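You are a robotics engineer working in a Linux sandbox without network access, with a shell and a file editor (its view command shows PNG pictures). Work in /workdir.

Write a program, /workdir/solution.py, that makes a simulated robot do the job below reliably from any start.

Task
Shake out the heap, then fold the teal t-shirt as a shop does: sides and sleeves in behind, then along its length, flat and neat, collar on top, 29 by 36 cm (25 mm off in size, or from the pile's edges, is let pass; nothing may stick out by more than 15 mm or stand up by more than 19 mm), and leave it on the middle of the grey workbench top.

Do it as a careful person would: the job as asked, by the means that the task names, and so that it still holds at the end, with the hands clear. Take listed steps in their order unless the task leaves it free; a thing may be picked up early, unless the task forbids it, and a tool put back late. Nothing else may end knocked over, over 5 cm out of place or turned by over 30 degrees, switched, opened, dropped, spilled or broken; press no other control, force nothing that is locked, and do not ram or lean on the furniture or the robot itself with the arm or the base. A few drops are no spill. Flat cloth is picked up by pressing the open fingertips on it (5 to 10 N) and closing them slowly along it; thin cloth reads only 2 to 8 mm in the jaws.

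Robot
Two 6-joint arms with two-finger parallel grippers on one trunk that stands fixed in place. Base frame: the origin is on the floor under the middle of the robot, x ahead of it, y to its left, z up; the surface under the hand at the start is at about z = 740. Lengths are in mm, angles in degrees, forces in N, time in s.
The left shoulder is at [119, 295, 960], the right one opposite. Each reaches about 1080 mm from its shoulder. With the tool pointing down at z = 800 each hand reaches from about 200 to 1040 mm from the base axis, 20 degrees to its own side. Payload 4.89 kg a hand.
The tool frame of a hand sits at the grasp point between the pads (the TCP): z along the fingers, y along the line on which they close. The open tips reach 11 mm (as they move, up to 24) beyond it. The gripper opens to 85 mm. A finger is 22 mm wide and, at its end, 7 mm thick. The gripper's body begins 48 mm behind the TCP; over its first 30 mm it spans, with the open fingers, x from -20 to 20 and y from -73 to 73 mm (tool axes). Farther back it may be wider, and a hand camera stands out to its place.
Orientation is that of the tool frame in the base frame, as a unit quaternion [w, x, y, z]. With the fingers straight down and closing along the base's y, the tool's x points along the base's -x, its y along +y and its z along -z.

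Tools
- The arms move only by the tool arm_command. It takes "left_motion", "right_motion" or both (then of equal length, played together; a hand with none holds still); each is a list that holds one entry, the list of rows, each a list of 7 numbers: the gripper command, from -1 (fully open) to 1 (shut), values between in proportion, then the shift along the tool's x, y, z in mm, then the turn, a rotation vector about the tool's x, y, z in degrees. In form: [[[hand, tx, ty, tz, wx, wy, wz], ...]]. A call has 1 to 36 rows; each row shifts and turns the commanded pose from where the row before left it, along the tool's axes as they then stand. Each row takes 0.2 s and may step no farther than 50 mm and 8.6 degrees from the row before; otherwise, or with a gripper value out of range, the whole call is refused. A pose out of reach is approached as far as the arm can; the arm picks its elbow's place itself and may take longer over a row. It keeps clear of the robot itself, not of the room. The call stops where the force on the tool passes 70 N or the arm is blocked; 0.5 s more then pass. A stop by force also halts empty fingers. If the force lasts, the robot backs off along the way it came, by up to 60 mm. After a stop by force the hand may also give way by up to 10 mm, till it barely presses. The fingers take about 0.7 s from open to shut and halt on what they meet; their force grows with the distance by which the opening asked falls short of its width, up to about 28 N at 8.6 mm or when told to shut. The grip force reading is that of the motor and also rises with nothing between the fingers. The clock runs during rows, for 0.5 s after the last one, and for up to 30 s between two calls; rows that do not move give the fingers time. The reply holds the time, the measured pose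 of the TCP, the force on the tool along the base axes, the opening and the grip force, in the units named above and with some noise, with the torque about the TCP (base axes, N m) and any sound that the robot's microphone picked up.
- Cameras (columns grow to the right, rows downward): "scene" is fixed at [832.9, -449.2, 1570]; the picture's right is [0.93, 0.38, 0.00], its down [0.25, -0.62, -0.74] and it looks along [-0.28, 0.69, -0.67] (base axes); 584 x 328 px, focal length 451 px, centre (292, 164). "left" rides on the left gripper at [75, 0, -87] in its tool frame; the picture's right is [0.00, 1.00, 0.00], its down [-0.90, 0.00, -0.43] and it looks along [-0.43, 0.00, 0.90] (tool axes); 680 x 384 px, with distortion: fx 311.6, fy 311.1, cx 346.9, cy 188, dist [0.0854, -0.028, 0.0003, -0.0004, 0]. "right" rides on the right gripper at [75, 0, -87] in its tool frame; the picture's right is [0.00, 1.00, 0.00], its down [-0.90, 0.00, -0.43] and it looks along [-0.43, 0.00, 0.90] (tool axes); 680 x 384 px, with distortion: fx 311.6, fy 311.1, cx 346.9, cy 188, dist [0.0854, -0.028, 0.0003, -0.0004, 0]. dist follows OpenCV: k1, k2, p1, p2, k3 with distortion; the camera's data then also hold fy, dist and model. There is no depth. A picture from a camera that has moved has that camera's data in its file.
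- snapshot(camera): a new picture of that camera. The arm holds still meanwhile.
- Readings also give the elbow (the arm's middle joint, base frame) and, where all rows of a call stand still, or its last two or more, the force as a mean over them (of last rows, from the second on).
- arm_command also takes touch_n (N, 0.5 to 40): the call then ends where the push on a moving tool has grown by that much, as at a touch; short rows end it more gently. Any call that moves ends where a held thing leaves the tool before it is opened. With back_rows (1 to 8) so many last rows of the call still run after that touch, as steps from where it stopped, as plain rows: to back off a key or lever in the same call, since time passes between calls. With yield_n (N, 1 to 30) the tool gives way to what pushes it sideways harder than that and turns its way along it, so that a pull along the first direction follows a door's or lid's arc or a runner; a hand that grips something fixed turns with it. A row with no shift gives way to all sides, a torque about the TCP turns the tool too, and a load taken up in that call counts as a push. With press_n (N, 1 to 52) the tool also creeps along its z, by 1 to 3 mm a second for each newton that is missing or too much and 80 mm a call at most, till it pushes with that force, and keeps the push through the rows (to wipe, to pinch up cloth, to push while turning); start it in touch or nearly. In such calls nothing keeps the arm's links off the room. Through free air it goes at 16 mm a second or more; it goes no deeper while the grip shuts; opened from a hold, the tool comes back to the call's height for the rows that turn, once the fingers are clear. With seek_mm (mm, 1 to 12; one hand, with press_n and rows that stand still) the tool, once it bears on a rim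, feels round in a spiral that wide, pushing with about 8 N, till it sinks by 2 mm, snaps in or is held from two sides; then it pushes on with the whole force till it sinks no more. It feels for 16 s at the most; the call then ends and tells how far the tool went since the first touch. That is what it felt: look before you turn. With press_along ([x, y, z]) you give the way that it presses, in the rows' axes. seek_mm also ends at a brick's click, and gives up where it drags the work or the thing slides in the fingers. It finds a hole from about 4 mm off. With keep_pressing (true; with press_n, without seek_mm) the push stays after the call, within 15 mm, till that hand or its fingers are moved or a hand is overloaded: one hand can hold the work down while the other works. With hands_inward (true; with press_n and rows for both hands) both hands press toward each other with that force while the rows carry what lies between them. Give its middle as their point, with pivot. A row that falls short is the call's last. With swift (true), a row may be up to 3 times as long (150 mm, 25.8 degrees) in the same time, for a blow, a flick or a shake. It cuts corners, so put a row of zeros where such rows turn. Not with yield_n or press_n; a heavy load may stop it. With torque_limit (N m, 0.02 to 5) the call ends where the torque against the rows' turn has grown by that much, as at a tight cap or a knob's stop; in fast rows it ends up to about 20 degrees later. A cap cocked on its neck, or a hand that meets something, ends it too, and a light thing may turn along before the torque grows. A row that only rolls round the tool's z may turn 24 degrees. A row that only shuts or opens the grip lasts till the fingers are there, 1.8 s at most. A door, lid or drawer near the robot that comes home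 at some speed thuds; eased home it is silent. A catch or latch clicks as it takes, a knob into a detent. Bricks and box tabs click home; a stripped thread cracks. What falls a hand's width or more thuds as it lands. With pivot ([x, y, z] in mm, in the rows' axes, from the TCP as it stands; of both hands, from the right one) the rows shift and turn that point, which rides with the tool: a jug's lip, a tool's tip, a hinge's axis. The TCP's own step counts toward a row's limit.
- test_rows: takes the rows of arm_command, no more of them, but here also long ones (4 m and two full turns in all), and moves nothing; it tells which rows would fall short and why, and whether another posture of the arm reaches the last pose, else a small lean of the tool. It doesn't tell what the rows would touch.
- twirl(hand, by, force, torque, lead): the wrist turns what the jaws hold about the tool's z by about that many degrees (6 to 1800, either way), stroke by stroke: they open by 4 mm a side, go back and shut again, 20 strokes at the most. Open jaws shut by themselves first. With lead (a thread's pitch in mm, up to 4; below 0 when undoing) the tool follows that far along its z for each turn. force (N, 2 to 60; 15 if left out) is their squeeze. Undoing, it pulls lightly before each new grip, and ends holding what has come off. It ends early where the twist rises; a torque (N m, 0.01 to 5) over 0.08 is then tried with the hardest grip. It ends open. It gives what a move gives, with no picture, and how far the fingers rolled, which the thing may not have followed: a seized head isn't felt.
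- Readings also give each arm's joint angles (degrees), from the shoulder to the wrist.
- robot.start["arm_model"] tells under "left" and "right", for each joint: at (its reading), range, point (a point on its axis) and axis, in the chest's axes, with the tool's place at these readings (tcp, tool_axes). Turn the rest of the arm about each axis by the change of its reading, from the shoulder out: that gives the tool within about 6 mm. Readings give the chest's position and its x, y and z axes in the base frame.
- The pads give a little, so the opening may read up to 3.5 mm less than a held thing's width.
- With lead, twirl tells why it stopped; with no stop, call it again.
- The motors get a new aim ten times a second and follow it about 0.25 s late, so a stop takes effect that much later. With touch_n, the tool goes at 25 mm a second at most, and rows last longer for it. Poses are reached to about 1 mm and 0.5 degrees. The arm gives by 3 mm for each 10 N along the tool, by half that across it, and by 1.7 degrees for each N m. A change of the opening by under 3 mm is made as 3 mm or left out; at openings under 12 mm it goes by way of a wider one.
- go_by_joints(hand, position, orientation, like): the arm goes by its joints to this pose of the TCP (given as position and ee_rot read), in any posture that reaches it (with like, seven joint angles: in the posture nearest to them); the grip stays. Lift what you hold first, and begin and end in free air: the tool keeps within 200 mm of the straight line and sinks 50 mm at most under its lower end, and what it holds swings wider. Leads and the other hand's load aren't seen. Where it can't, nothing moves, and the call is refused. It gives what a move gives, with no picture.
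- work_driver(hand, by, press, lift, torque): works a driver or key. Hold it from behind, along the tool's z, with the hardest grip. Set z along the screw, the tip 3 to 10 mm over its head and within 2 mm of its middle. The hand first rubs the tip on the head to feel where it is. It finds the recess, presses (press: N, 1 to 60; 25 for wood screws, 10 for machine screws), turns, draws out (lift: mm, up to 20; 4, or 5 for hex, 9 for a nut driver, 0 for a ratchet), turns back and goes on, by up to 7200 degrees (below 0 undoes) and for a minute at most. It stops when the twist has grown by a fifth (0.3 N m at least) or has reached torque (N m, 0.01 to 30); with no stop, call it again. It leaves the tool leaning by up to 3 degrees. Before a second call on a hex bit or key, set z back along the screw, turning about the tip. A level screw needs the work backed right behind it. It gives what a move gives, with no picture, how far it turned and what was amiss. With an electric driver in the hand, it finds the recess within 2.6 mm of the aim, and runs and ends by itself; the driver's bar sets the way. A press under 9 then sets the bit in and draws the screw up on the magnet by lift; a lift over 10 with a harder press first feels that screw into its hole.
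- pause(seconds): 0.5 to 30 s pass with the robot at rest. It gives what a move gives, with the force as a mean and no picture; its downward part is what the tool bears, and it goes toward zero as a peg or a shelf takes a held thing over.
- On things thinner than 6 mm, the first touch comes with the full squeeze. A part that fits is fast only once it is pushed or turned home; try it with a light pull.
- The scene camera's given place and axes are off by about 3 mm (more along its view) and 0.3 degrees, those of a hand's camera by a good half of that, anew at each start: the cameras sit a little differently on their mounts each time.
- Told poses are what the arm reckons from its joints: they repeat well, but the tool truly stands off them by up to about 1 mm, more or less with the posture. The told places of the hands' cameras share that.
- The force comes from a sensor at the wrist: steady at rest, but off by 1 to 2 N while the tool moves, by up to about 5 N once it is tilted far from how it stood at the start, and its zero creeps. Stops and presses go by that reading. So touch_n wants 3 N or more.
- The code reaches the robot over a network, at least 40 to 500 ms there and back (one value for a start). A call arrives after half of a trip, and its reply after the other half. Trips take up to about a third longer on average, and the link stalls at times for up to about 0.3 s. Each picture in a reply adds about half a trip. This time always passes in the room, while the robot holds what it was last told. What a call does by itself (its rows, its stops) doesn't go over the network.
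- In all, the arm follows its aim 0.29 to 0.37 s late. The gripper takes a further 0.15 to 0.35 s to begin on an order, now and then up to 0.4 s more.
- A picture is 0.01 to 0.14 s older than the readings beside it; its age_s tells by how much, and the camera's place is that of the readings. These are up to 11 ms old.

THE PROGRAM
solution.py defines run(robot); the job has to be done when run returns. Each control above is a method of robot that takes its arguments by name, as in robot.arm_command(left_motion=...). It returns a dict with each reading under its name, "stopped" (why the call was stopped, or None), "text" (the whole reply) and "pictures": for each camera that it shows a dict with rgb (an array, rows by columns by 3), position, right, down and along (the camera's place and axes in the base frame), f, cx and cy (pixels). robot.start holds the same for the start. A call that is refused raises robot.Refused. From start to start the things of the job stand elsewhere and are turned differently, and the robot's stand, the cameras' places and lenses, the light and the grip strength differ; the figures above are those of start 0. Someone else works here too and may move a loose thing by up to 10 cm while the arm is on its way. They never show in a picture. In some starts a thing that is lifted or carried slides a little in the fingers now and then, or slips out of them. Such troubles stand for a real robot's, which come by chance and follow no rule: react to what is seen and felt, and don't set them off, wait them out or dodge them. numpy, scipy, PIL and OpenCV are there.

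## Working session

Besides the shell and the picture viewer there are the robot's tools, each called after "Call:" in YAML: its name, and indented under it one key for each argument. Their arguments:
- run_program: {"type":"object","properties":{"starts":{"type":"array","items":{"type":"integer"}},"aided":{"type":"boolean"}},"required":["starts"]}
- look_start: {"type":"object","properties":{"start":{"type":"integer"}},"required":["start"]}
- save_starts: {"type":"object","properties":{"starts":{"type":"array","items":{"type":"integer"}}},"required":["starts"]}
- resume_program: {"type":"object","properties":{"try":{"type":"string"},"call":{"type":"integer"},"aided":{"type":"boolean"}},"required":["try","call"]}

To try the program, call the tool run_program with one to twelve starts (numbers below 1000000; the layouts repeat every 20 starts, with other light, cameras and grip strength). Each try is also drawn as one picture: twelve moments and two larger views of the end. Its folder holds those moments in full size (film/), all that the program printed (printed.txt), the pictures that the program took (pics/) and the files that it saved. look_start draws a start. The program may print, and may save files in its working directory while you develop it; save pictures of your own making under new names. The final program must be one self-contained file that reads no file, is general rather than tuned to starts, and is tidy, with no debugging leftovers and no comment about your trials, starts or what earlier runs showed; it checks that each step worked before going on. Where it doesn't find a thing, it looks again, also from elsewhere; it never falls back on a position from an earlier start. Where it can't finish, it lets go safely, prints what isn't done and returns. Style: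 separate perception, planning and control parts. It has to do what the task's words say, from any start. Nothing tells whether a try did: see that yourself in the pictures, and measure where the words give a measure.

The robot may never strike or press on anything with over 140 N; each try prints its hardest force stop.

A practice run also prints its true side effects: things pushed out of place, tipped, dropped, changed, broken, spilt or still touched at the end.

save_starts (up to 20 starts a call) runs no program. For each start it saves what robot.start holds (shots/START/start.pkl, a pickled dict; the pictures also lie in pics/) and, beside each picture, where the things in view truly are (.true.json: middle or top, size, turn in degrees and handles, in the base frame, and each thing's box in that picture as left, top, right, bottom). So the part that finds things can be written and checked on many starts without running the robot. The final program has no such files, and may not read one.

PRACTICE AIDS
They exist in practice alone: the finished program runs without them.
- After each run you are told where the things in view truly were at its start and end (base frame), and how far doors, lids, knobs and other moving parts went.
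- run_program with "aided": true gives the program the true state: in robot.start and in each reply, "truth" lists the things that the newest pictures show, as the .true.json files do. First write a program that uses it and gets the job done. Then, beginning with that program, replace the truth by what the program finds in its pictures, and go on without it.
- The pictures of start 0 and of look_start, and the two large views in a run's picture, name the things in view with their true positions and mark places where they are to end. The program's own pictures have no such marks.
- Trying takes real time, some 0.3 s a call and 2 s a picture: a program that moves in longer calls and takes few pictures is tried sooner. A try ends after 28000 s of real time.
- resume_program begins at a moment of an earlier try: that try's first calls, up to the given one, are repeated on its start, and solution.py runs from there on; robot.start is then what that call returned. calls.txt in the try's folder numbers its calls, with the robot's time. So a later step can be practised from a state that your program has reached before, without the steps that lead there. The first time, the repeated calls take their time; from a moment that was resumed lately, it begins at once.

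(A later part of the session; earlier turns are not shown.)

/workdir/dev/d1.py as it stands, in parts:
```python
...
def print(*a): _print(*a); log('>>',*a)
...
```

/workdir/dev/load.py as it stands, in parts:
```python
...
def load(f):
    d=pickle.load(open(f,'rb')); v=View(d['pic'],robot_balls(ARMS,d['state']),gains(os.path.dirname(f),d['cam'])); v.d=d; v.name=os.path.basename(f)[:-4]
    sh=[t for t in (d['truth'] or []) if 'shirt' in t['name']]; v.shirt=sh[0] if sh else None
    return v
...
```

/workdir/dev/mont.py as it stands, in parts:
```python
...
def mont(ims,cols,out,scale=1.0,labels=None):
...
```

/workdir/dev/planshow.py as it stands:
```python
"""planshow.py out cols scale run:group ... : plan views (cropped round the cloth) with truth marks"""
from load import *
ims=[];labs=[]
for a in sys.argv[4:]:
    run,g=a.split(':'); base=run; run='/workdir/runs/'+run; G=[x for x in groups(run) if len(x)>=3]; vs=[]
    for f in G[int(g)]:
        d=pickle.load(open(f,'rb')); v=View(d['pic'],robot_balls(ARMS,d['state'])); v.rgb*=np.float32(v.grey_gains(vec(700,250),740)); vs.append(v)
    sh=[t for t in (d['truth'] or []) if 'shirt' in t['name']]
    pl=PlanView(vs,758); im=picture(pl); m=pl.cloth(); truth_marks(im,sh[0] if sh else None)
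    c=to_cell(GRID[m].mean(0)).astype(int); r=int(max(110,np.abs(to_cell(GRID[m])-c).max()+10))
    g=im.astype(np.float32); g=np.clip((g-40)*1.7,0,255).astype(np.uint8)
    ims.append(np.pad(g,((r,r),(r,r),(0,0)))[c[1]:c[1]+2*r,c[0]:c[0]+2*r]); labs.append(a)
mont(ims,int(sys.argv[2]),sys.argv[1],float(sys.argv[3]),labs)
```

```bash
cd /workdir/dev; for k in 5 6 7 9 10 12; do echo == $k; grep -hE "^(\{|>> That|>> Sh|>> Sp|LOOK|HOLD|SHAPE)" ../runs/020_start$k/log.txt | sed -E "s/'left': |'right': |\.0//g" | cut -c1-215; done
```

```text
== 5
{}
>> Shaking the shirt out
LOOK share 0.54 score 521 rival 337 angle 336 print 0 hem 0/0 side 0.4/0 cuff 0.7/0.1 shoulder 1/1 neck 1/1
>> Spreading the shirt by two tips
LOOK share 0.90 score 1684 rival 487 angle 280 print 3819 hem 1/1 side 0.9/0.9 cuff 0/0.4 shoulder 0.7/0.8 neck 1/1
>> Shaking the shirt out
LOOK share 0.67 score 1064 rival 301 angle 42 print 0 hem 0/0.4 side 0/1 cuff 0/1 shoulder 0.9/1 neck 1/1
HOLD 1 False {[123, 628], [230, 62]} face up False [ 62. 503.   0.] [758.  -7.]
LOOK share 0.79 score 1345 rival 409 angle 101 print 2369 hem 1/1 side 0.4/1 cuff 0/0.9 shoulder 0.1/1 neck 1/1
HOLD 1 True {[125, 639], [132, 52]} face up True [ 53. 494.   0.] [758.  -7.]
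LOOK share 0.73 score 1422 rival 765 angle 89 print 4200 hem 1/0.6 side 1/0 cuff 1/0 shoulder 0.9/0.1 neck 1/1
LOOK share 0.51 score 867 rival 644 angle 91 print 4956 hem 1/0.1 side 1/0 cuff 0/0 shoulder 0.2/0 neck 0.7/0
SHAPE stage 3 widths [270, 271, 268, 266, 270] len 674 out 5 angle 90 mid [764. 362.] | true sides [644. 258. 656. 257.] top 770 hem from top [[-80, -677], [66, -656]] z [742. 747. 741. 745.]
LOOK share 0.40 score 588 rival 586 angle 2 print 5312 hem 1/0.9 side 0/1 cuff 0/0 shoulder 0/0 neck 0/0
SHAPE stage 4 widths [288, 268, 270, 272, 276] len 524 out 20 angle 92 mid [764. 415.] | true sides [486. 251. 497. 262.] top 792 hem from top [[-134, -411], [108, -447]] z [742. 744. 741. 745.]
LOOK share 0.29 score 585 rival 570 angle 220 print 3700 hem 0/0 side 0/0.1 cuff 0/0.7 shoulder 0/1 neck 0/0.3
SHAPE stage 5 widths [287, 302, 320, 326, 318] len 349 out 10 angle 96 mid [774. 124.] | true sides [311. 258. 298. 301.] top 790 hem from top [[-127, -74], [119, -125]] z [742. 768. 752. 766.]
== 6
{'TURN_HEIGHT': 240}
>> Shaking the shirt out
LOOK share 0.57 score 1111 rival 657 angle 38 print 2306 hem 0/0.3 side 0/1 cuff 0/1 shoulder 0/1 neck 0/1
HOLD 1 False {[120, 628], [224, 50]} face up True [ 51. 499.   0.] [600. 128.]
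LOOK share 0.75 score 1229 rival 796 angle 98 print 0 hem 0.8/1 side 0/1 cuff 0/0.7 shoulder 0.1/1 neck 1/1
HOLD 1 True {[125, 624], [124, 25]} face up False [ 25. 491.   0.] [600. 128.]
LOOK share 0.72 score 1323 rival 934 angle 89 print 6 hem 0.5/1 side 0/1 cuff 0/1 shoulder 0.1/1 neck 0.8/1
HOLD 1 True {[123, 631], [123, 22]} face up True [ 22. 490.   0.] [600. 128.]
LOOK share 0.74 score 1360 rival 651 angle 91 print 4650 hem 1/0.6 side 1/0 cuff 0.1/0 shoulder 0.8/0.2 neck 1/1
LOOK share 0.51 score 803 rival 560 angle 90 print 4756 hem 0.2/1 side 0/1 cuff 0/0 shoulder 0/0.2 neck 0.2/0.6
SHAPE stage 3 widths [274, 262, 264, 260, 268] len 686 out 8 angle 90 mid [596. 472.] | true sides [654. 272. 656. 271.] top 766 hem from top [[-58, -691], [43, -683]] z [742. 742. 744. 745.]
>> That did not work: the left hand fell short
LOOK share 0.51 score 775 rival 563 angle 91 print 4831 hem 0.2/1 side 0/1 cuff 0/0 shoulder 0/0.2 neck 0.2/0.6
SHAPE stage 3 widths [274, 264, 264, 260, 266] len 686 out 6 angle 90 mid [596. 472.] | true sides [654. 272. 656. 271.] top 766 hem from top [[-58, -692], [43, -683]] z [742. 742. 744. 745.]
>> That did not work: the left hand fell short
LOOK share 0.51 score 807 rival 560 angle 90 print 4781 hem 0.2/1 side 0/1 cuff 0/0 shoulder 0/0.1 neck 0.5/0.9
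SHAPE stage 3 widths [274, 262, 264, 260, 266] len 686 out 6 angle 90 mid [596. 472.] | true sides [654. 272. 656. 271.] top 766 hem from top [[-58, -692], [43, -683]] z [742. 742. 744. 745.]
>> That did not work: the left hand fell short
LOOK share 0.51 score 784 rival 567 angle 91 print 4794 hem 0.2/1 side 0/1 cuff 0/0 shoulder 0/0.2 neck 0.4/0.6
SHAPE stage 3 widths [276, 264, 262, 260, 268] len 686 out 9 angle 90 mid [597. 472.] | true sides [654. 272. 656. 271.] top 766 hem from top [[-59, -692], [42, -683]] z [742. 742. 744. 745.]
>> That did not work: the left hand fell short
LOOK share 0.51 score 816 rival 558 angle 89 print 4825 hem 0.2/1 side 0/1 cuff 0/0 shoulder 0/0.1 neck 0.5/0.9
SHAPE stage 3 widths [274, 264, 264, 260, 266] len 686 out 9 angle 90 mid [596. 472.] | true sides [654. 272. 656. 271.] top 766 hem from top [[-58, -692], [43, -683]] z [742. 742. 744. 745.]
>> That did not work: the left hand fell short
LOOK share 0.51 score 785 rival 563 angle 91 print 4938 hem 0.2/1 side 0/1 cuff 0/0 shoulder 0/0.2 neck 0.3/0.6
SHAPE stage 3 widths [274, 264, 262, 260, 266] len 686 out 7 angle 90 mid [597. 472.] | true sides [654. 272. 656. 271.] top 766 hem from top [[-59, -692], [42, -683]] z [742. 742. 744. 745.]
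== 7
{'TURN_HEIGHT': 295}
>> Shaking the shirt out
LOOK share 0.64 score 1407 rival 614 angle 42 print 5788 hem 0/0.3 side 0/1 cuff 0.1/1 shoulder 0.6/1 neck 1/1
HOLD 1 False {[124, 632], [228, 48]} face up True [ 48. 504.   0.] [709.  38.]
LOOK share 0.78 score 1209 rival 611 angle 100 print 0 hem 0.9/1 side 0/1 cuff 0/1 shoulder 0.1/1 neck 0.9/1
HOLD 1 True {[126, 625], [130, 34]} face up False [ 35. 494.   0.] [709.  38.]
LOOK share 0.70 score 1330 rival 951 angle 90 print 131 hem 0.5/1 side 0/1 cuff 0/1 shoulder 0.1/1 neck 1/1
HOLD 1 True {[125, 631], [124, 24]} face up True [ 24. 492.   0.] [709.  38.]
LOOK share 0.71 score 1614 rival 919 angle 92 print 5669 hem 1/0.5 side 1/0 cuff 1/0 shoulder 1/0.2 neck 1/1
HOLD -1 True {[-124, 635], [-125, 22]} face up True [ 22. 491.   1.] [709.  38.]
LOOK share 0.71 score 1637 rival 990 angle 90 print 5006 hem 0.5/1 side 0/1 cuff 0/1 shoulder 0.1/1 neck 1/1
LOOK share 0.51 score 858 rival 579 angle 90 print 5894 hem 1/0.2 side 1/0 cuff 0/0 shoulder 0.4/0 neck 1/0.1
SHAPE stage 3 widths [270, 266, 260, 268, 266] len 680 out 5 angle 90 mid [600. 394.] | true sides [658. 271. 654. 267.] top 764 hem from top [[-66, -678], [59, -681]] z [742. 745. 745. 741.]
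LOOK share 0.39 score 594 rival 546 angle 90 print 5619 hem 0.1/1 side 0/1 cuff 0/0 shoulder 0/0.3 neck 0/0
SHAPE stage 4 widths [266, 262, 264, 270, 268] len 537 out 4 angle 90 mid [602. 443.] | true sides [495. 256. 491. 266.] top 788 hem from top [[-68, -410], [58, -404]] z [743. 741. 745. 741.]
LOOK share 0.28 score 623 rival 571 angle 215 print 4275 hem 0/0 side 0/0.2 cuff 0/0.7 shoulder 0/1 neck 0/0.5
SHAPE stage 5 widths [278, 286, 298, 306, 312] len 352 out 8 angle 91 mid [595. 136.] | true sides [296. 259. 314. 311.] top 782 hem from top [[-81, -46], [79, -30]] z [747. 741. 750. 746.]
== 9
{'TUCK_GRIP': 70, 'TURN_GRIP': 75}
>> Shaking the shirt out
LOOK share 0.66 score 1229 rival 802 angle 299 print 994 hem 0.3/0 side 0.5/0 cuff 1/0 shoulder 1/0.6 neck 1/0.8
>> Spreading the shirt by two tips
>> That did not work: the right hand holds no cloth
LOOK share 0.26 score 487 rival 398 angle 349 print 0 hem 0/0.2 side 0/1 cuff 0/0.8 shoulder 0/0.7 neck 0/0
>> Shaking the shirt out
LOOK share 0.64 score 1102 rival 386 angle 41 print 0 hem 0/0.3 side 0/1 cuff 0/1 shoulder 0.8/1 neck 1/1
HOLD 1 False {[122, 627], [214, 85]} face up False [ 88. 501.   0.] [660.  58.]
LOOK share 0.75 score 1564 rival 864 angle 94 print 394 hem 0.7/1 side 0/1 cuff 0/1 shoulder 0.2/1 neck 1/1
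HOLD 1 True {[119, 633], [120, 21]} face up True [ 21. 487.   0.] [660.  58.]
LOOK share 0.73 score 1360 rival 704 angle 90 print 4856 hem 1/0.6 side 1/0 cuff 0.2/0 shoulder 0.7/0.2 neck 1/1
LOOK share 0.51 score 862 rival 648 angle 93 print 4800 hem 1/0.1 side 1/0 cuff 0/0 shoulder 0.4/0 neck 0.8/0
SHAPE stage 3 widths [270, 272, 274, 260, 270] len 674 out 5 angle 92 mid [669. 415.] | true sides [653. 265. 650. 255.] top 768 hem from top [[-71, -677], [41, -662]] z [742. 741. 741. 744.]
LOOK share 0.40 score 597 rival 579 angle 92 print 5138 hem 0.1/1 side 0/1 cuff 0/0 shoulder 0/0.4 neck 0/0.8
SHAPE stage 4 widths [270, 272, 270, 260, 270] len 532 out 14 angle 91 mid [669. 466.] | true sides [501. 259. 487. 253.] top 788 hem from top [[-81, -404], [50, -416]] z [742. 741. 741. 745.]
LOOK share 0.28 score 606 rival 559 angle 220 print 4669 hem 0/0 side 0/0.1 cuff 0/0.7 shoulder 0/1 neck 0/0.5
SHAPE stage 5 widths [260, 272, 288, 304, 310] len 352 out 15 angle 93 mid [662. 169.] | true sides [300. 241. 308. 292.] top 792 hem from top [[-60, -83], [60, -86]] z [762. 742. 767. 760.]
== 10
{'TUCK_GRIP': 95, 'TURN_GRIP': 105}
>> Shaking the shirt out
LOOK share 0.61 score 1159 rival 406 angle 31 print 5106 hem 0/0.2 side 0/1 cuff 0.3/1 shoulder 0.6/1 neck 1/1
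HOLD 1 False {[122, 629], [218, 124]} face up True [110. 502.   0.] [740.  31.]
LOOK share 0.74 score 1177 rival 865 angle 95 print 0 hem 0.6/1 side 0/1 cuff 0/1 shoulder 0.1/1 neck 0.9/1
HOLD 1 True {[118, 621], [120, 24]} face up False [ 25. 485.   0.] [740.  31.]
LOOK share 0.71 score 1232 rival 870 angle 91 print 0 hem 0.6/1 side 0/0.9 cuff 0/1 shoulder 0.1/1 neck 1/1
HOLD 1 True {[122, 631], [123, 26]} face up True [ 26. 489.   0.] [740.  31.]
LOOK share 0.74 score 1555 rival 868 angle 90 print 5575 hem 1/0.6 side 1/0 cuff 0.8/0 shoulder 0.9/0.2 neck 1/1
LOOK share 0.52 score 855 rival 612 angle 90 print 5994 hem 0.2/1 side 0/1 cuff 0/0 shoulder 0/0.3 neck 0/1
SHAPE stage 3 widths [274, 274, 270, 270, 272] len 678 out 8 angle 90 mid [738. 384.] | true sides [653. 270. 663. 270.] top 762 hem from top [[-45, -683], [54, -660]] z [742. 742. 741. 745.]
LOOK share 0.41 score 615 rival 565 angle 90 print 5738 hem 1/0.1 side 1/0 cuff 0/0 shoulder 0.4/0 neck 0.8/0
SHAPE stage 4 widths [290, 272, 268, 272, 272] len 530 out 30 angle 90 mid [740. 434.] | true sides [500. 264. 491. 270.] top 786 hem from top [[-56, -409], [153, -410]] z [742. 750. 741. 745.]
LOOK share 0.31 score 641 rival 540 angle 325 print 4288 hem 0/0 side 0.3/0 cuff 0.6/0 shoulder 0.9/0 neck 0.5/0
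SHAPE stage 5 widths [288, 302, 318, 345, 358] len 354 out 29 angle 93 mid [741. 136.] | true sides [297. 274. 298. 357.] top 791 hem from top [[-49, -55], [154, -80]] z [748. 762. 746. 746.]
== 12
{'TUCK_GRIP': 75}
>> Shaking the shirt out
LOOK share 0.74 score 1228 rival 508 angle 319 print 0 hem 0.3/0 side 0.8/0.2 cuff 1/0.7 shoulder 1/1 neck 1/1
>> Shaking the shirt out
LOOK share 0.63 score 1441 rival 442 angle 36 print 2162 hem 0/0 side 0/1 cuff 0.2/1 shoulder 0.6/1 neck 1/1
HOLD 1 False {[123, 632], [229, 61]} face up True [ 61. 503.   0.] [660. 115.]
LOOK share 0.76 score 1073 rival 695 angle 95 print 0 hem 0.5/1 side 0/1 cuff 0/0.9 shoulder 0.1/1 neck 1/1
HOLD 1 True {[115, 626], [119, 27]} face up False [ 28. 483.   0.] [660. 115.]
LOOK share 0.72 score 1272 rival 884 angle 91 print 0 hem 0.5/0.9 side 0/0.9 cuff 0/1 shoulder 0.1/1 neck 1/1
HOLD 1 True {[122, 628], [122, 22]} face up True [ 22. 489.   0.] [660. 115.]
>> That did not work: the left hand holds no cloth
LOOK share 0.24 score 497 rival 381 angle 28 print 0 hem 0/0 side 0.2/0 cuff 1/0 shoulder 0.9/0 neck 0.5/0
>> Shaking the shirt out
LOOK share 0.66 score 1077 rival 697 angle 110 print 0 hem 0.8/1 side 0/1 cuff 0/1 shoulder 0/0.9 neck 0/0.4
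HOLD 1 True {[129, 606], [124, 25]} face up False [ 28. 495.   0.] [660. 115.]
LOOK share 0.72 score 1315 rival 953 angle 91 print 0 hem 0.5/1 side 0/1 cuff 0/1 shoulder 0.1/1 neck 0.9/1
HOLD 1 True {[120, 627], [120, 24]} face up False [ 24. 487.   0.] [660. 115.]
LOOK share 0.73 score 1263 rival 952 angle 90 print 0 hem 0.6/1 side 0/1 cuff 0/1 shoulder 0.2/1 neck 0.9/1
HOLD 1 True {[124, 628], [124, 20]} face up False [ 20. 491.   0.] [660. 115.]
LOOK share 0.73 score 1268 rival 875 angle 89 print 0 hem 0.5/1 side 0/1 cuff 0/1 shoulder 0.2/1 neck 1/1
HOLD 1 True {[121, 633], [120, 13]} face up True [ 13. 488.   0.] [660. 115.]
LOOK share 0.73 score 1055 rival 660 angle 91 print 0 hem 1/0.6 side 1/0 cuff 0.2/0 shoulder 0.7/0.2 neck 1/1
```

```bash
cd /workdir/dev; python planshow.py /tmp/p.png 4 1.6 020_start5:-3 020_start7:-3 020_start9:-3 020_start10:-3 020_start5:-2 020_start7:-2 020_start9:-2 020_start10:-2 020_start5:-1 020_start7:-1 020_start9:-1 020_start10:-1
```

```text
(no output)
```

View /tmp/p.png

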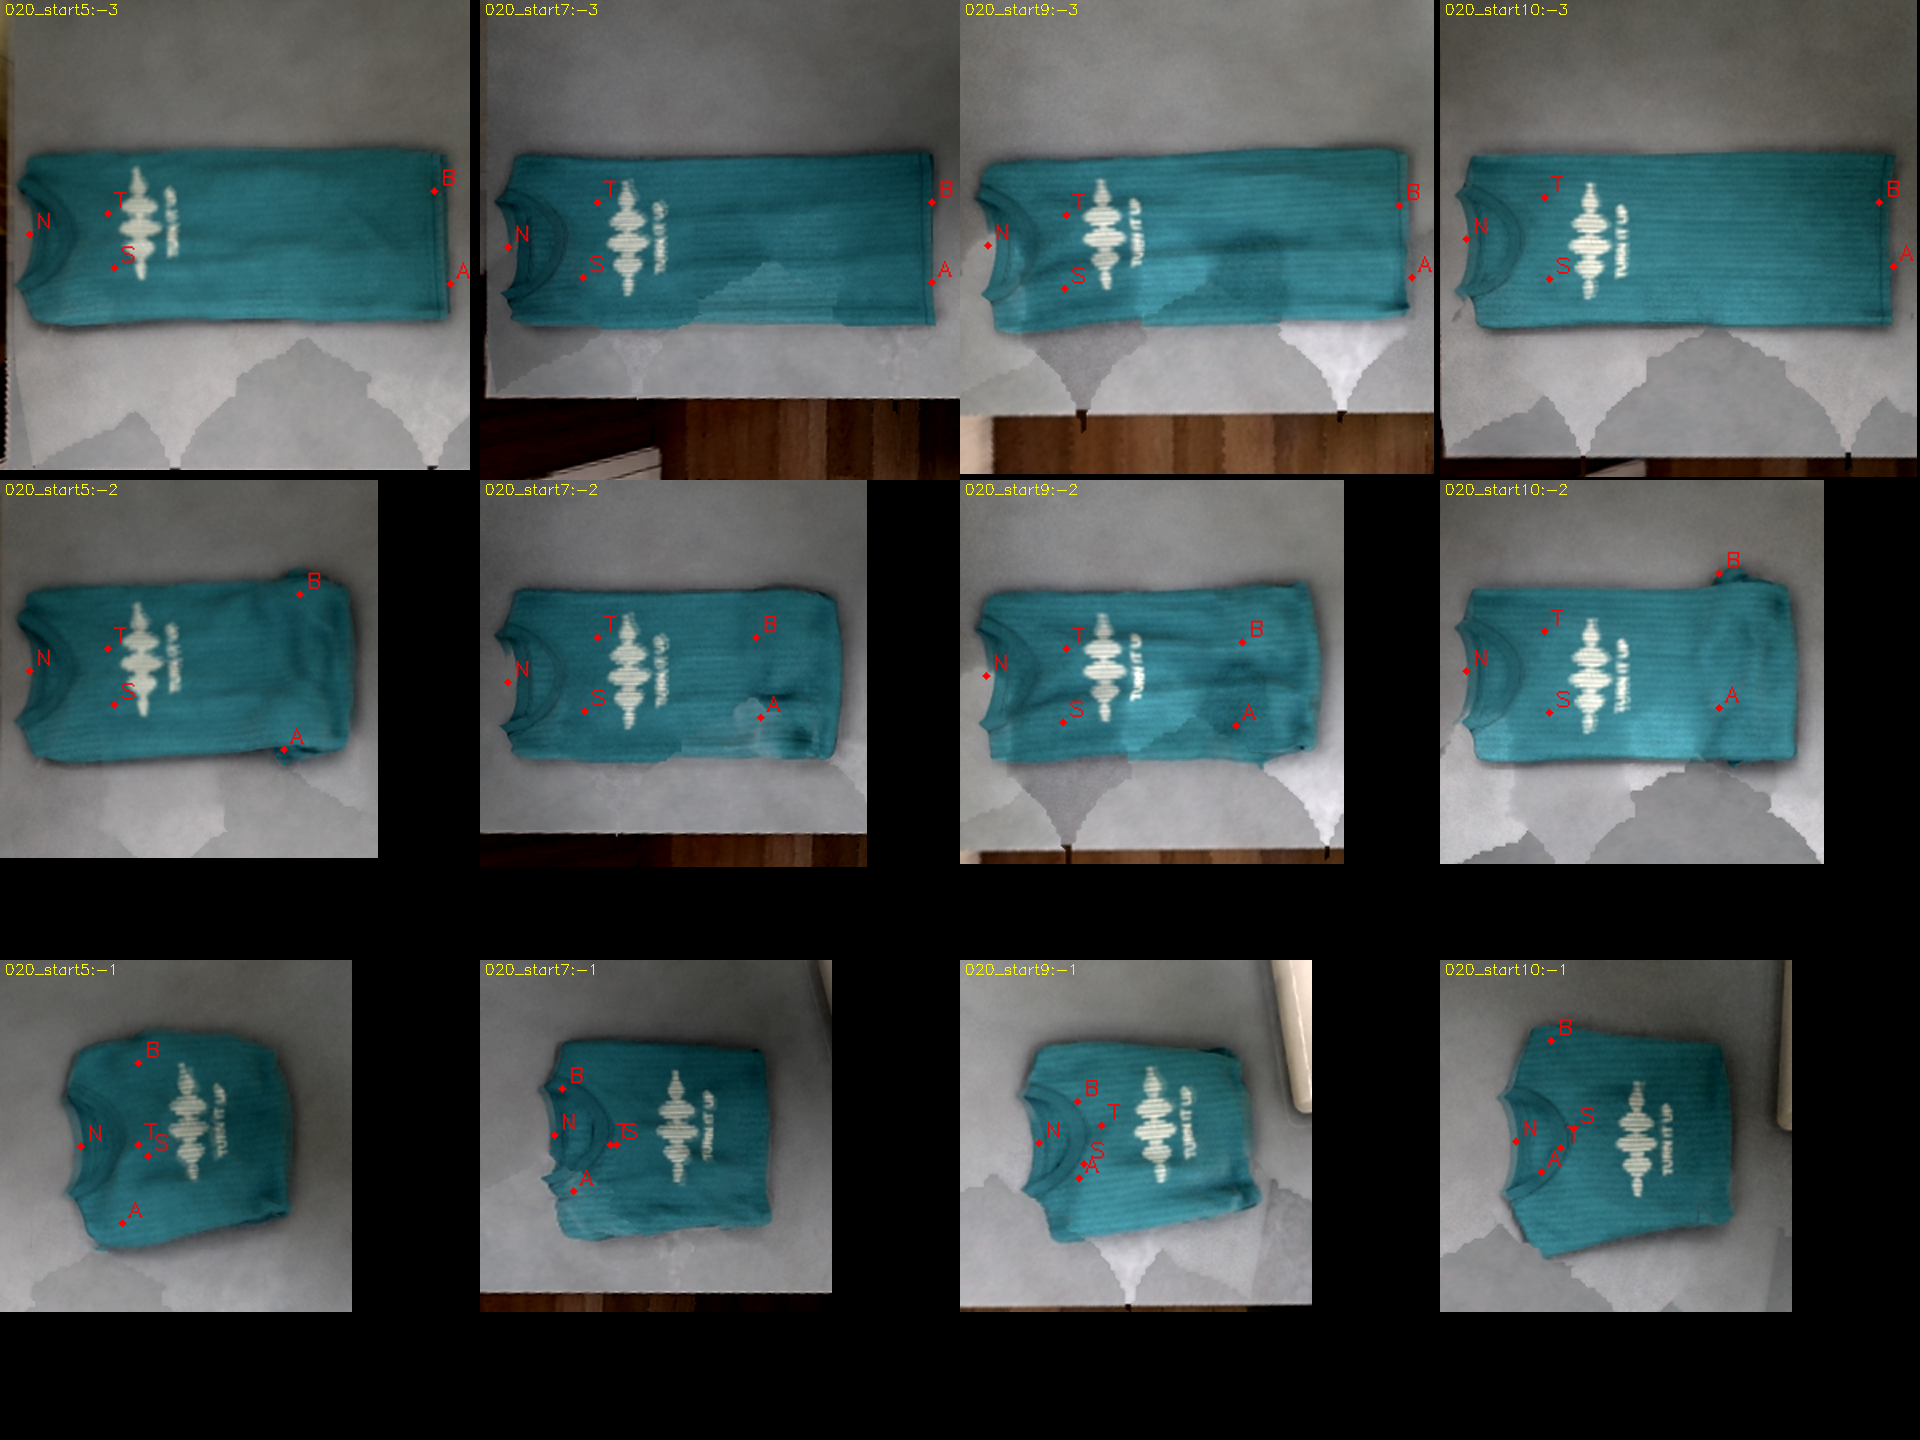

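```bash
cd /workdir/dev; for k in 5 7 9 10; do ls ../runs/020_start$k/film | tail -3 | tr '\n' ' '; grep -A9 "Folding along" ../runs/020_start$k/log.txt | cut -c1-190; done; grep -A4 "Tucking" ../runs/020_start6/log.txt | head -6 | cut -c1-330; for k in 5 7 9 10; do grep -A8 "Tucking" ../runs/020_start$k/log.txt | grep -E "press_n|^pinch|[2-9] rows" | cut -c1-190; done
```

```text
09_228s.png 10_266s.png 11_294s.png >> Folding along the length
pinch {'left': [859.0, 335.0, 762.0, 0.0, 0.0, 2.0], 'right': [669.0, 327.0, 764.0, 28.0, 1.0, 2.0]}
  #104 [2471 +8] t=270.0 (+3.9, 12 rows) {'swift': True} L [860, 338, 768] F[-1.2, -0.2, 6.6] w45.6 g0 R [668, 328, 769] F[2.2, 0.3, 1.4] w45.1 g0 
  #105 [2481 +10] t=271.2 (+1.2, 2 rows) {'press_n': 7} L [860, 338, 767] F[-1.0, -0.7, 7.8] w45.6 g1 R [670, 329, 768] F[-0.4, -0.8, 8.1] w45.6 g2 
  #106 [2557 +75] t=277.9 (+6.7, 6 rows) {'press_n': 7} L [860, 338, 770] F[1.2, -0.5, 5.7] w4.1 g32 R [671, 329, 770] F[0.7, 0.9, 8.0] w6.5 g14 
  #107 [2615 +58] t=283.9 (+6.0, 24 rows)  L [875, -22, 786] F[0.0, 0.5, 0.0] w3.6 g32 R [689, -33, 787] F[0.3, 1.1, 1.2] w5.3 g31 
  #108 [2640 +25] t=287.0 (+3.1, 8 rows)  L [875, -9, 904] F[-0.2, -0.4, -0.5] w31.9 g0 R [678, -34, 905] F[1.5, 0.8, 0.1] w31.9 g0 
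  #109 [2643 +3] t=289.9 (+2.9, 10 rows) {'swift': True} L [599, 453, 1284] F[-1.4, -1.3, 0.4] w44.9 g0 R [601, 43, 1286] F[2.6, 1.4, -0.1] w45.1 g0 
  #110 snap left oc [[637, 211, 742], [887, 186, 768], [742, 171, 752], [761, 185, 766]] neck [758, 276, 742] open 0.30 top 790
  #111 snap right oc [[637, 211, 742], [887, 186, 768], [742, 171, 752], [761, 185, 766]] neck [758, 276, 742] open 0.30 top 790
09_218s.png 10_250s.png 11_281s.png >> Folding along the length
pinch {'left': [692.0, 366.0, 762.0, 0.0, 0.0, 0.0], 'right': [508.0, 365.0, 763.0, 10.0, 0.0, 0.0]}
  #95 [2246 +8] t=256.0 (+7.4, 24 rows) {'swift': True} L [693, 367, 766] F[-1.3, 0.6, 2.1] w44.8 g0 R [509, 366, 768] F[-0.8, -0.3, 1.0] w45.2 g0 
  #96 [2255 +10] t=257.3 (+1.3, 2 rows) {'press_n': 7} L [693, 367, 766] F[-2.0, 0.7, 6.0] w45.2 g1 R [509, 366, 767] F[-2.2, -1.1, 5.4] w45.6 g0 
  #97 [2301 +45] t=261.2 (+3.9, 6 rows) {'press_n': 7} L [693, 366, 768] F[0.6, 0.2, 4.5] w6.0 g15 R [510, 366, 770] F[-0.8, -1.5, 6.3] w4.8 g27 
  #98 [2376 +75] t=267.2 (+6.0, 23 rows)  L [696, -20, 786] F[-2.0, 0.7, 0.8] w5.6 g26 R [512, -21, 784] F[-0.7, 0.2, 1.2] w4.8 g28 
  #99 [2400 +24] t=270.3 (+3.1, 8 rows)  L [709, -20, 905] F[-1.4, 0.1, -0.4] w32.5 g0 R [512, -21, 904] F[-0.6, -0.2, -0.1] w31.6 g0 
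  #100 [2404 +4] t=275.1 (+4.8, 20 rows) {'swift': True} L [566, 522, 1286] F[1.2, 0.0, 0.1] w45.6 g0 R [567, 113, 1286] F[-0.6, -0.1, 0.0] w44.8 g0 
  #101 snap left oc [[513, 264, 747], [672, 283, 741], [585, 197, 750], [585, 207, 746]] neck [599, 295, 742] open 0.29 top 782
  #102 snap right oc [[513, 264, 747], [672, 283, 741], [585, 197, 750], [585, 207, 746]] neck [599, 295, 742] open 0.29 top 782
09_279s.png 10_331s.png 11_376s.png >> Folding along the length
pinch {'left': [744.0, 387.0, 762.0, 0.0, 0.0, 1.0], 'right': [584.0, 385.0, 764.0, 28.0, 0.0, 1.0]}
  #113 [3095 +6] t=349.4 (+7.4, 21 rows) {'swift': True} L [744, 386, 767] F[0.6, -0.6, 2.2] w45.6 g1 R [585, 384, 769] F[-0.3, 2.3, 1.5] w44.8 g0 
  #114 [3105 +10] t=350.9 (+1.5, 2 rows) {'press_n': 7} L [744, 385, 766] F[0.2, -0.8, 5.6] w45.6 g1 R [586, 384, 768] F[-2.2, 0.5, 4.2] w44.8 g0 
  #115 [3139 +34] t=355.3 (+4.4, 6 rows) {'press_n': 7} L [744, 385, 768] F[0.3, -0.6, 5.5] w2.4 g38 R [587, 385, 770] F[-0.8, 2.1, 6.4] w6.1 g24 
  #116 [3182 +42] t=361.0 (+5.7, 21 rows)  L [756, 11, 789] F[0.2, 0.3, 0.2] w1.9 g38 R [598, 7, 785] F[-0.8, 1.3, 1.1] w6.1 g23 
  #117 [3202 +21] t=364.2 (+3.2, 8 rows)  L [780, 10, 904] F[0.1, -0.2, -0.5] w32.0 g0 R [599, 8, 905] F[0.0, -0.1, -0.2] w32.0 g0 
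  #118 [3205 +3] t=369.6 (+5.4, 22 rows) {'swift': True} L [601, 589, 1284] F[1.6, 0.0, 0.2] w45.1 g0 R [603, 178, 1286] F[-0.7, 0.9, -1.7] w44.8 g0 
  #119 snap left oc [[597, 259, 762], [717, 263, 742], [619, 253, 767], [680, 224, 760]] neck [652, 322, 743] open 0.28 top 792
  #120 snap right oc [[597, 259, 762], [717, 263, 742], [619, 253, 767], [680, 224, 760]] neck [652, 322, 743] open 0.28 top 792
09_225s.png 10_267s.png 11_304s.png >> Folding along the length
pinch {'left': [844.0, 354.0, 762.0, 0.0, 0.0, 0.0], 'right': [623.0, 352.0, 764.0, 28.0, 0.0, 0.0]}
  #86 [2415 +6] t=271.1 (+5.9, 12 rows) {'swift': True} L [844, 352, 767] F[-0.1, -0.6, 1.1] w45.4 g0 R [623, 354, 769] F[1.5, 0.8, -0.1] w44.8 g0 
  #87 [2427 +12] t=272.6 (+1.5, 2 rows) {'press_n': 7} L [844, 352, 764] F[-0.5, -1.2, 5.7] w45.4 g1 R [625, 354, 767] F[-0.4, 0.3, 6.0] w45.1 g1 
  #88 [2498 +71] t=279.6 (+7.0, 6 rows) {'press_n': 7} L [844, 352, 767] F[1.2, -0.1, 5.5] w8.3 g5 R [627, 354, 769] F[1.7, 1.7, 7.5] w6.4 g20 
  #89 [2534 +36] t=283.4 (+3.8, 6 rows)  L [843, 352, 767] F[-0.9, -0.7, 3.9] w3.8 g42 
  #90 [2592 +58] t=289.5 (+6.1, 23 rows)  L [848, -19, 786] F[-0.4, 0.3, -0.1] w3.8 g42 R [634, -24, 785] F[0.7, 1.0, 0.9] w6.1 g18 
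  #91 [2615 +22] t=292.8 (+3.3, 8 rows)  L [848, -19, 905] F[0.4, 0.0, -0.5] w32.0 g0 R [627, -32, 903] F[0.8, -0.1, 0.0] w32.0 g0 
  #92 [2618 +3] t=296.1 (+3.3, 10 rows) {'swift': True} L [604, 520, 1287] F[0.1, -0.7, 0.3] w44.8 g0 R [606, 110, 1286] F[1.6, 1.5, -1.2] w45.1 g0 
  #93 snap left oc [[686, 256, 748], [890, 240, 762], [753, 206, 746], [722, 224, 746]] neck [732, 296, 742] open 0.31 top 791
>> Tucking the hem end under
pinch {'left': [681.0, 269.0, 762.0, 0.0, 0.0, 0.0], 'right': [508.0, 268.0, 763.0, 10.0, 0.0, 0.0]}
  #74 [1808 +5] t=178.1 (+6.5, 22 rows) {'swift': True} L [650, 342, 917] F[-0.2, -0.3, -0.1] w44.8 g0 R [509, 272, 834] F[-0.9, -0.2, 0.0] w45.1 g0  left hand out of reach, approached as far as the arm can: row 19 (row 19: the arm would meet the other arm; short by 54.0 mm and 16.0 degrees)
>> That did not work: the left hand fell short
  #75 [1811 +3] t=181.7 (+3.6, 8 rows)  L [642, 343, 1036] F[-0.3, 0.1, 0.0] w34.6 g0 R [496, 271, 952] F[-0.8, -0.7, -0.8] w35.3 g0 
--
pinch {'left': [850.0, 166.0, 762.0, 0.0, 0.0, 0.0], 'right': [676.0, 164.0, 763.0, 10.0, 0.0, 0.0]}
  #94 [2257 +8] t=239.7 (+6.5, 24 rows) {'swift': True} L [849, 165, 768] F[-0.4, 0.1, 5.2] w44.9 g0 R [677, 164, 768] F[0.8, 0.8, 1.0] w44.9 g0 
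  #95 [2267 +10] t=240.9 (+1.2, 2 rows) {'press_n': 7} L [850, 165, 768] F[-1.6, 0.5, 7.5] w44.9 g0 R [678, 164, 767] F[0.5, 0.4, 5.1] w44.9 g0 
  #96 [2327 +60] t=247.6 (+6.7, 6 rows) {'press_n': 7} L [849, 166, 770] F[-0.9, 1.0, 5.8] w4.3 g31 R [679, 164, 769] F[0.9, 0.2, 6.1] w5.3 g7 
  #97 [2391 +64] t=254.8 (+7.2, 6 rows)  R [678, 164, 769] F[0.4, -1.0, 3.9] w4.3 g6 
  #98 [2437 +46] t=260.4 (+5.6, 18 rows)  L [850, 165, 779] F[0.1, 0.4, 0.2] w4.3 g32 R [674, 158, 782] F[1.2, 0.9, 0.2] w4.3 g6 
  #99 [2457 +20] t=263.2 (+2.8, 8 rows)  L [850, 165, 899] F[0.2, -0.1, -0.7] w32.4 g0 R [656, 141, 898] F[1.4, 1.0, 0.4] w32.4 g0 
pinch {'left': [685.0, 195.0, 762.0, 0.0, 0.0, 0.0], 'right': [512.0, 193.0, 763.0, 10.0, 0.0, 0.0]}
  #86 [2106 +6] t=231.4 (+7.2, 23 rows) {'swift': True} L [687, 196, 766] F[-0.2, 1.0, 4.5] w45.6 g0 R [512, 194, 768] F[-0.9, 0.2, 1.6] w45.2 g0 
  #87 [2115 +9] t=232.6 (+1.2, 2 rows) {'press_n': 7} L [687, 196, 766] F[-1.5, 0.6, 6.9] w45.6 g0 R [513, 194, 767] F[-1.9, -0.7, 5.5] w45.2 g1 
  #88 [2163 +48] t=237.1 (+4.5, 6 rows) {'press_n': 7} L [686, 197, 768] F[-0.2, 0.6, 5.6] w4.8 g27 R [513, 194, 770] F[-0.5, 1.0, 5.1] w4.4 g27 
  #89 [2212 +49] t=242.7 (+5.6, 17 rows)  L [684, 194, 781] F[-1.1, 1.3, 1.3] w4.8 g27 R [508, 194, 782] F[-0.1, 0.5, 0.7] w4.0 g27 
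  #90 [2232 +20] t=245.7 (+3.0, 8 rows)  L [684, 194, 900] F[-1.1, 0.8, -0.3] w32.0 g0 R [484, 194, 898] F[-0.6, 0.1, -0.1] w32.0 g0 
pinch {'left': [752.0, 221.0, 763.0, -10.0, -0.0, 2.0], 'right': [605.0, 215.0, 763.0, 10.0, 0.0, 2.0]}
  #103 [2761 +9] t=318.3 (+7.8, 23 rows) {'swift': True} L [753, 222, 768] F[-1.0, 0.6, 3.7] w45.6 g0 R [605, 216, 768] F[-0.5, 1.0, 1.7] w45.1 g0 
  #104 [2772 +10] t=319.7 (+1.4, 2 rows) {'press_n': 7} L [753, 222, 767] F[-0.4, 1.2, 6.1] w45.6 g1 R [605, 216, 767] F[-2.2, 0.0, 4.9] w45.1 g1 
  #105 [2881 +109] t=326.7 (+7.0, 6 rows) {'press_n': 7} L [753, 222, 770] F[1.4, -0.2, 5.1] w6.4 g19 R [605, 216, 769] F[-1.1, 0.5, 5.6] w5.6 g6 
  #106 [2938 +58] t=330.7 (+4.0, 6 rows)  R [606, 216, 769] F[-0.2, 0.7, 3.1] w3.5 g38 
  #107 [3057 +118] t=335.6 (+4.9, 18 rows)  L [752, 220, 781] F[0.3, 0.6, 1.0] w6.4 g18 R [600, 216, 783] F[-1.2, 2.0, -0.3] w3.5 g38 
  #108 [3083 +26] t=338.9 (+3.3, 8 rows)  L [764, 220, 900] F[0.1, -0.1, -0.4] w32.3 g0 R [577, 216, 898] F[-0.1, 1.3, -0.9] w31.7 g0 
pinch {'left': [834.0, 186.0, 762.0, 0.0, 0.0, 0.0], 'right': [640.0, 184.0, 763.0, 10.0, 0.0, 0.0]}
  #76 [2179 +8] t=239.0 (+8.3, 23 rows) {'swift': True} L [833, 187, 766] F[0.4, -0.9, 1.5] w45.4 g0 R [639, 183, 768] F[1.1, 0.8, 2.0] w44.8 g0 
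  #77 [2189 +10] t=240.5 (+1.5, 2 rows) {'press_n': 7} L [833, 187, 765] F[-0.8, 0.2, 6.0] w45.4 g1 R [639, 183, 767] F[0.3, -0.5, 5.6] w44.8 g0 
  #78 [2258 +69] t=247.5 (+7.0, 6 rows) {'press_n': 7} L [834, 186, 767] F[-0.5, 0.6, 5.8] w6.1 g4 R [640, 183, 769] F[0.7, -0.3, 5.4] w6.4 g14 
  #79 [2300 +41] t=250.8 (+3.3, 6 rows)  L [833, 186, 768] F[0.0, 0.7, 3.1] w3.5 g42 
  #80 [2373 +73] t=256.4 (+5.6, 18 rows)  L [834, 186, 781] F[0.4, 0.6, 0.3] w3.5 g42 R [639, 185, 781] F[1.1, 1.0, 1.9] w4.8 g42 
  #81 [2400 +27] t=259.7 (+3.3, 8 rows)  L [834, 186, 900] F[0.1, -0.6, -0.8] w32.3 g0 R [627, 185, 899] F[0.8, 0.4, -0.9] w32.0 g0 
  #82 [2404 +4] t=265.2 (+5.5, 22 rows) {'swift': True} L [607, 522, 1285] F[0.2, -1.2, -0.1] w45.4 g0 R [604, 112, 1286] F[1.6, 1.3, -1.4] w44.8 g0 
```

```bash
cd /workdir/dev; python - <<'E'
from load import *
R='/workdir/runs/007_start0/'
ims=[]
for n,box in (('s063_left',(280,60,660,250)),('s074_scene',(220,120,480,328)),('s076_scene',(200,100,460,308)),('s081_scene',(220,110,480,318)),('s080_right',(0,0,420,336)),('s071_left',(130,0,580,360))):
    d=pickle.load(open(R+n+'.pkl','rb')); im=d['pic']['rgb'][box[1]:box[3],box[0]:box[2],::-1]
    im=cv2.resize(np.clip(im*1.5,0,255).astype(np.uint8),(620,int(620*im.shape[0]/im.shape[1])),interpolation=cv2.INTER_CUBIC); ims.append(im)
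    print(n,[(t['own_corners'],t['neck'],t['top_z'],t['corners']) for t in d['truth'] if 'shirt' in t['name']])
mont(ims,3,'/tmp/m.png',1)
E
```

```text
s063_left [([[593.0, 735.0, 763.0], [734.0, 725.0, 759.0], [612.0, 198.0, 747.0], [670.0, 232.0, 769.0]], [659.0, 82.0, 742.0], 773.0, [[529.0, 104.0, 744.0], [804.0, 83.0, 749.0], [805.0, 733.0, 751.0], [529.0, 738.0, 745.0]])]
s074_scene [([[605.0, 364.0, 762.0], [749.0, 356.0, 759.0], [727.0, 107.0, 864.0], [521.0, 105.0, 845.0]], [658.0, 62.0, 988.0], 1029.0, [[800.0, 24.0, 772.0], [821.0, 359.0, 751.0], [544.0, 380.0, 746.0], [519.0, 35.0, 753.0]])]
s076_scene [([[609.0, 402.0, 749.0], [748.0, 385.0, 749.0], [748.0, 295.0, 749.0], [545.0, 294.0, 752.0]], [672.0, 375.0, 781.0], 815.0, [[798.0, 108.0, 752.0], [827.0, 381.0, 746.0], [549.0, 410.0, 742.0], [510.0, 123.0, 759.0]])]
s081_scene [([[609.0, 400.0, 753.0], [748.0, 384.0, 749.0], [748.0, 295.0, 749.0], [545.0, 293.0, 752.0]], [681.0, 384.0, 770.0], 797.0, [[798.0, 108.0, 752.0], [802.0, 420.0, 780.0], [549.0, 411.0, 744.0], [510.0, 122.0, 758.0]])]
s080_right [([[609.0, 400.0, 753.0], [748.0, 384.0, 749.0], [748.0, 295.0, 749.0], [545.0, 293.0, 752.0]], [681.0, 384.0, 770.0], 797.0, [[798.0, 108.0, 752.0], [802.0, 420.0, 780.0], [549.0, 411.0, 744.0], [510.0, 122.0, 758.0]])]
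s071_left [([[605.0, 364.0, 762.0], [749.0, 356.0, 759.0], [607.0, -78.0, 929.0], [604.0, -41.0, 860.0]], [654.0, -118.0, 984.0], 1026.0, [[783.0, -131.0, 1006.0], [821.0, 359.0, 751.0], [544.0, 380.0, 746.0], [534.0, -116.0, 1011.0]])]
```

View /tmp/m.png

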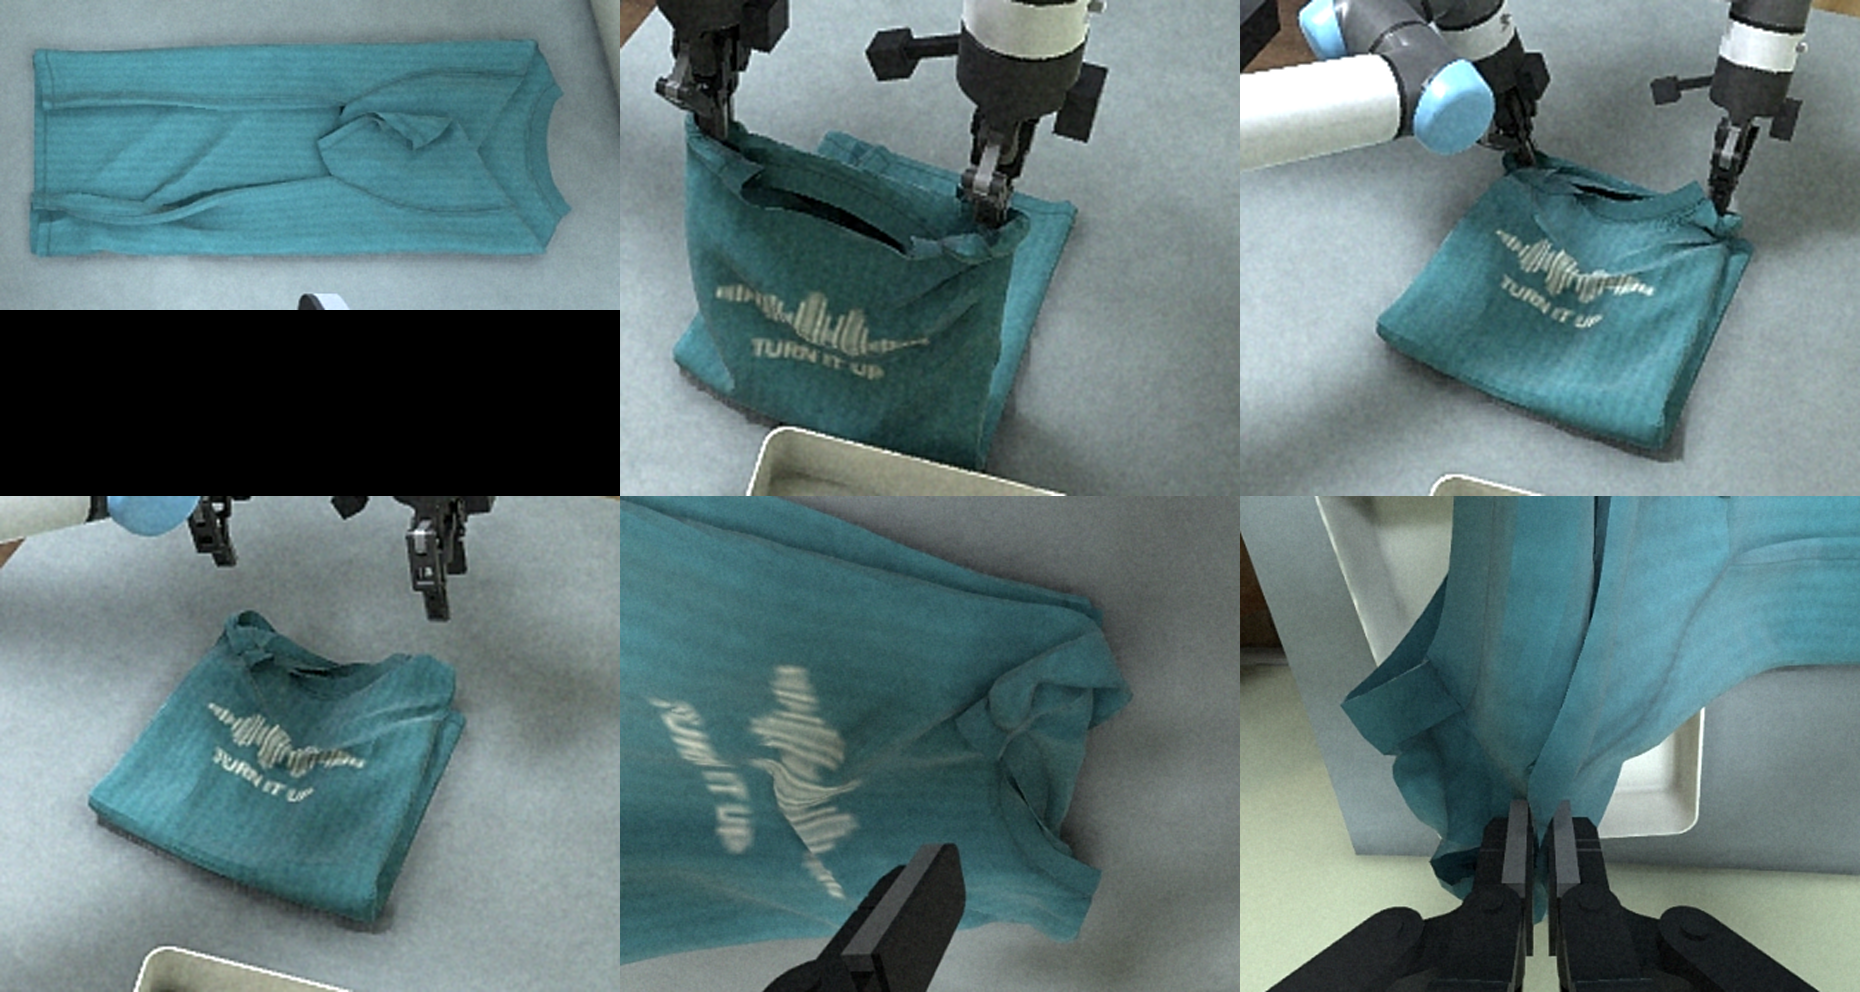

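```bash
cd /workdir/dev; for r in 012 013 014 015 017 018; do echo $r $(grep -E "snap left" ../runs/${r}_start16/log.txt | tail -1 | cut -c1-200); grep -E "press_n" ../runs/${r}_start16/log.txt | sed -n 2p | cut -c1-200; done; grep -E "#67 snap|#68 snap" ../runs/011_start16/log.txt | cut -c1-200;  python planshow.py /tmp/p.png 3 2.2 011_start16:-2 012_start16:0 013_start16:0 015_start16:0 017_start16:0 020_start7:-1
```

```text
012 #20 snap left oc [[870, 139, 755], [535, 144, 750], [669, 193, 747], [724, 218, 745]] neck [697, 131, 744] open 0.33 top 782
  #3 [  91 +73] t=172.3 (+6.7, 6 rows) {'press_n': 7} L [806, 405, 768] F[-0.2, -0.4, 5.9] w7.2 g14 R [586, 400, 770] F[0.1, 0.4, 6.8] w6.5 g9 
013 #7 snap left oc [[864, 141, 775], [619, 145, 748], [704, 207, 748], [697, 226, 749]] neck [699, 117, 747] open 0.31 top 786
  #3 [  81 +64] t=174.8 (+6.7, 6 rows) {'press_n': 7} L [775, 404, 768] F[-0.7, 0.9, 5.1] w7.2 g11 R [619, 399, 770] F[-0.4, -1.4, 5.9] w4.2 g29 
014 #7 snap left oc [[853, 134, 756], [626, 139, 747], [676, 224, 755], [742, 218, 745]] neck [700, 117, 745] open 0.31 top 789
  #3 [  93 +68] t=174.8 (+6.7, 6 rows) {'press_n': 7} L [775, 405, 768] F[-0.3, -1.5, 6.2] w6.8 g10 R [619, 399, 770] F[-0.9, -0.1, 5.9] w4.6 g29 
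015 #7 snap left oc [[781, 144, 742], [617, 163, 741], [573, 114, 741], [708, 222, 747]] neck [648, 123, 744] open 0.29 top 787
  #3 [  52 +37] t=171.6 (+4.1, 6 rows) {'press_n': 7} L [758, 404, 768] F[0.1, 0.7, 4.4] w3.4 g30 R [638, 399, 767] F[-0.8, 0.0, 6.7] w4.2 g30 
017 #7 snap left oc [[773, 131, 767], [616, 172, 741], [595, 152, 744], [680, 223, 746]] neck [640, 118, 747] open 0.30 top 783
  #3 [ 108 +90] t=172.5 (+6.7, 6 rows) {'press_n': 7} L [791, 405, 768] F[-1.0, 0.0, 6.0] w7.2 g26 R [604, 397, 770] F[0.3, -1.9, 5.4] w4.9 g8 
018
  #3 [  83 +61] t=174.1 (+6.7, 6 rows) {'press_n': 5} L [775, 405, 767] F[-0.6, 0.3, 4.6] w0.0 g1 R [616, 397, 770] F[0.3, -0.9, 4.9] w2.3 g9 
  #67 snap left oc [[774, 739, 741], [611, 721, 741], [753, 182, 745], [654, 198, 741]] neck [704, 69, 742] open 0.57 top 767
  #68 snap right oc [[774, 739, 741], [611, 721, 741], [753, 182, 745], [654, 198, 741]] neck [704, 69, 742] open 0.57 top 767
```

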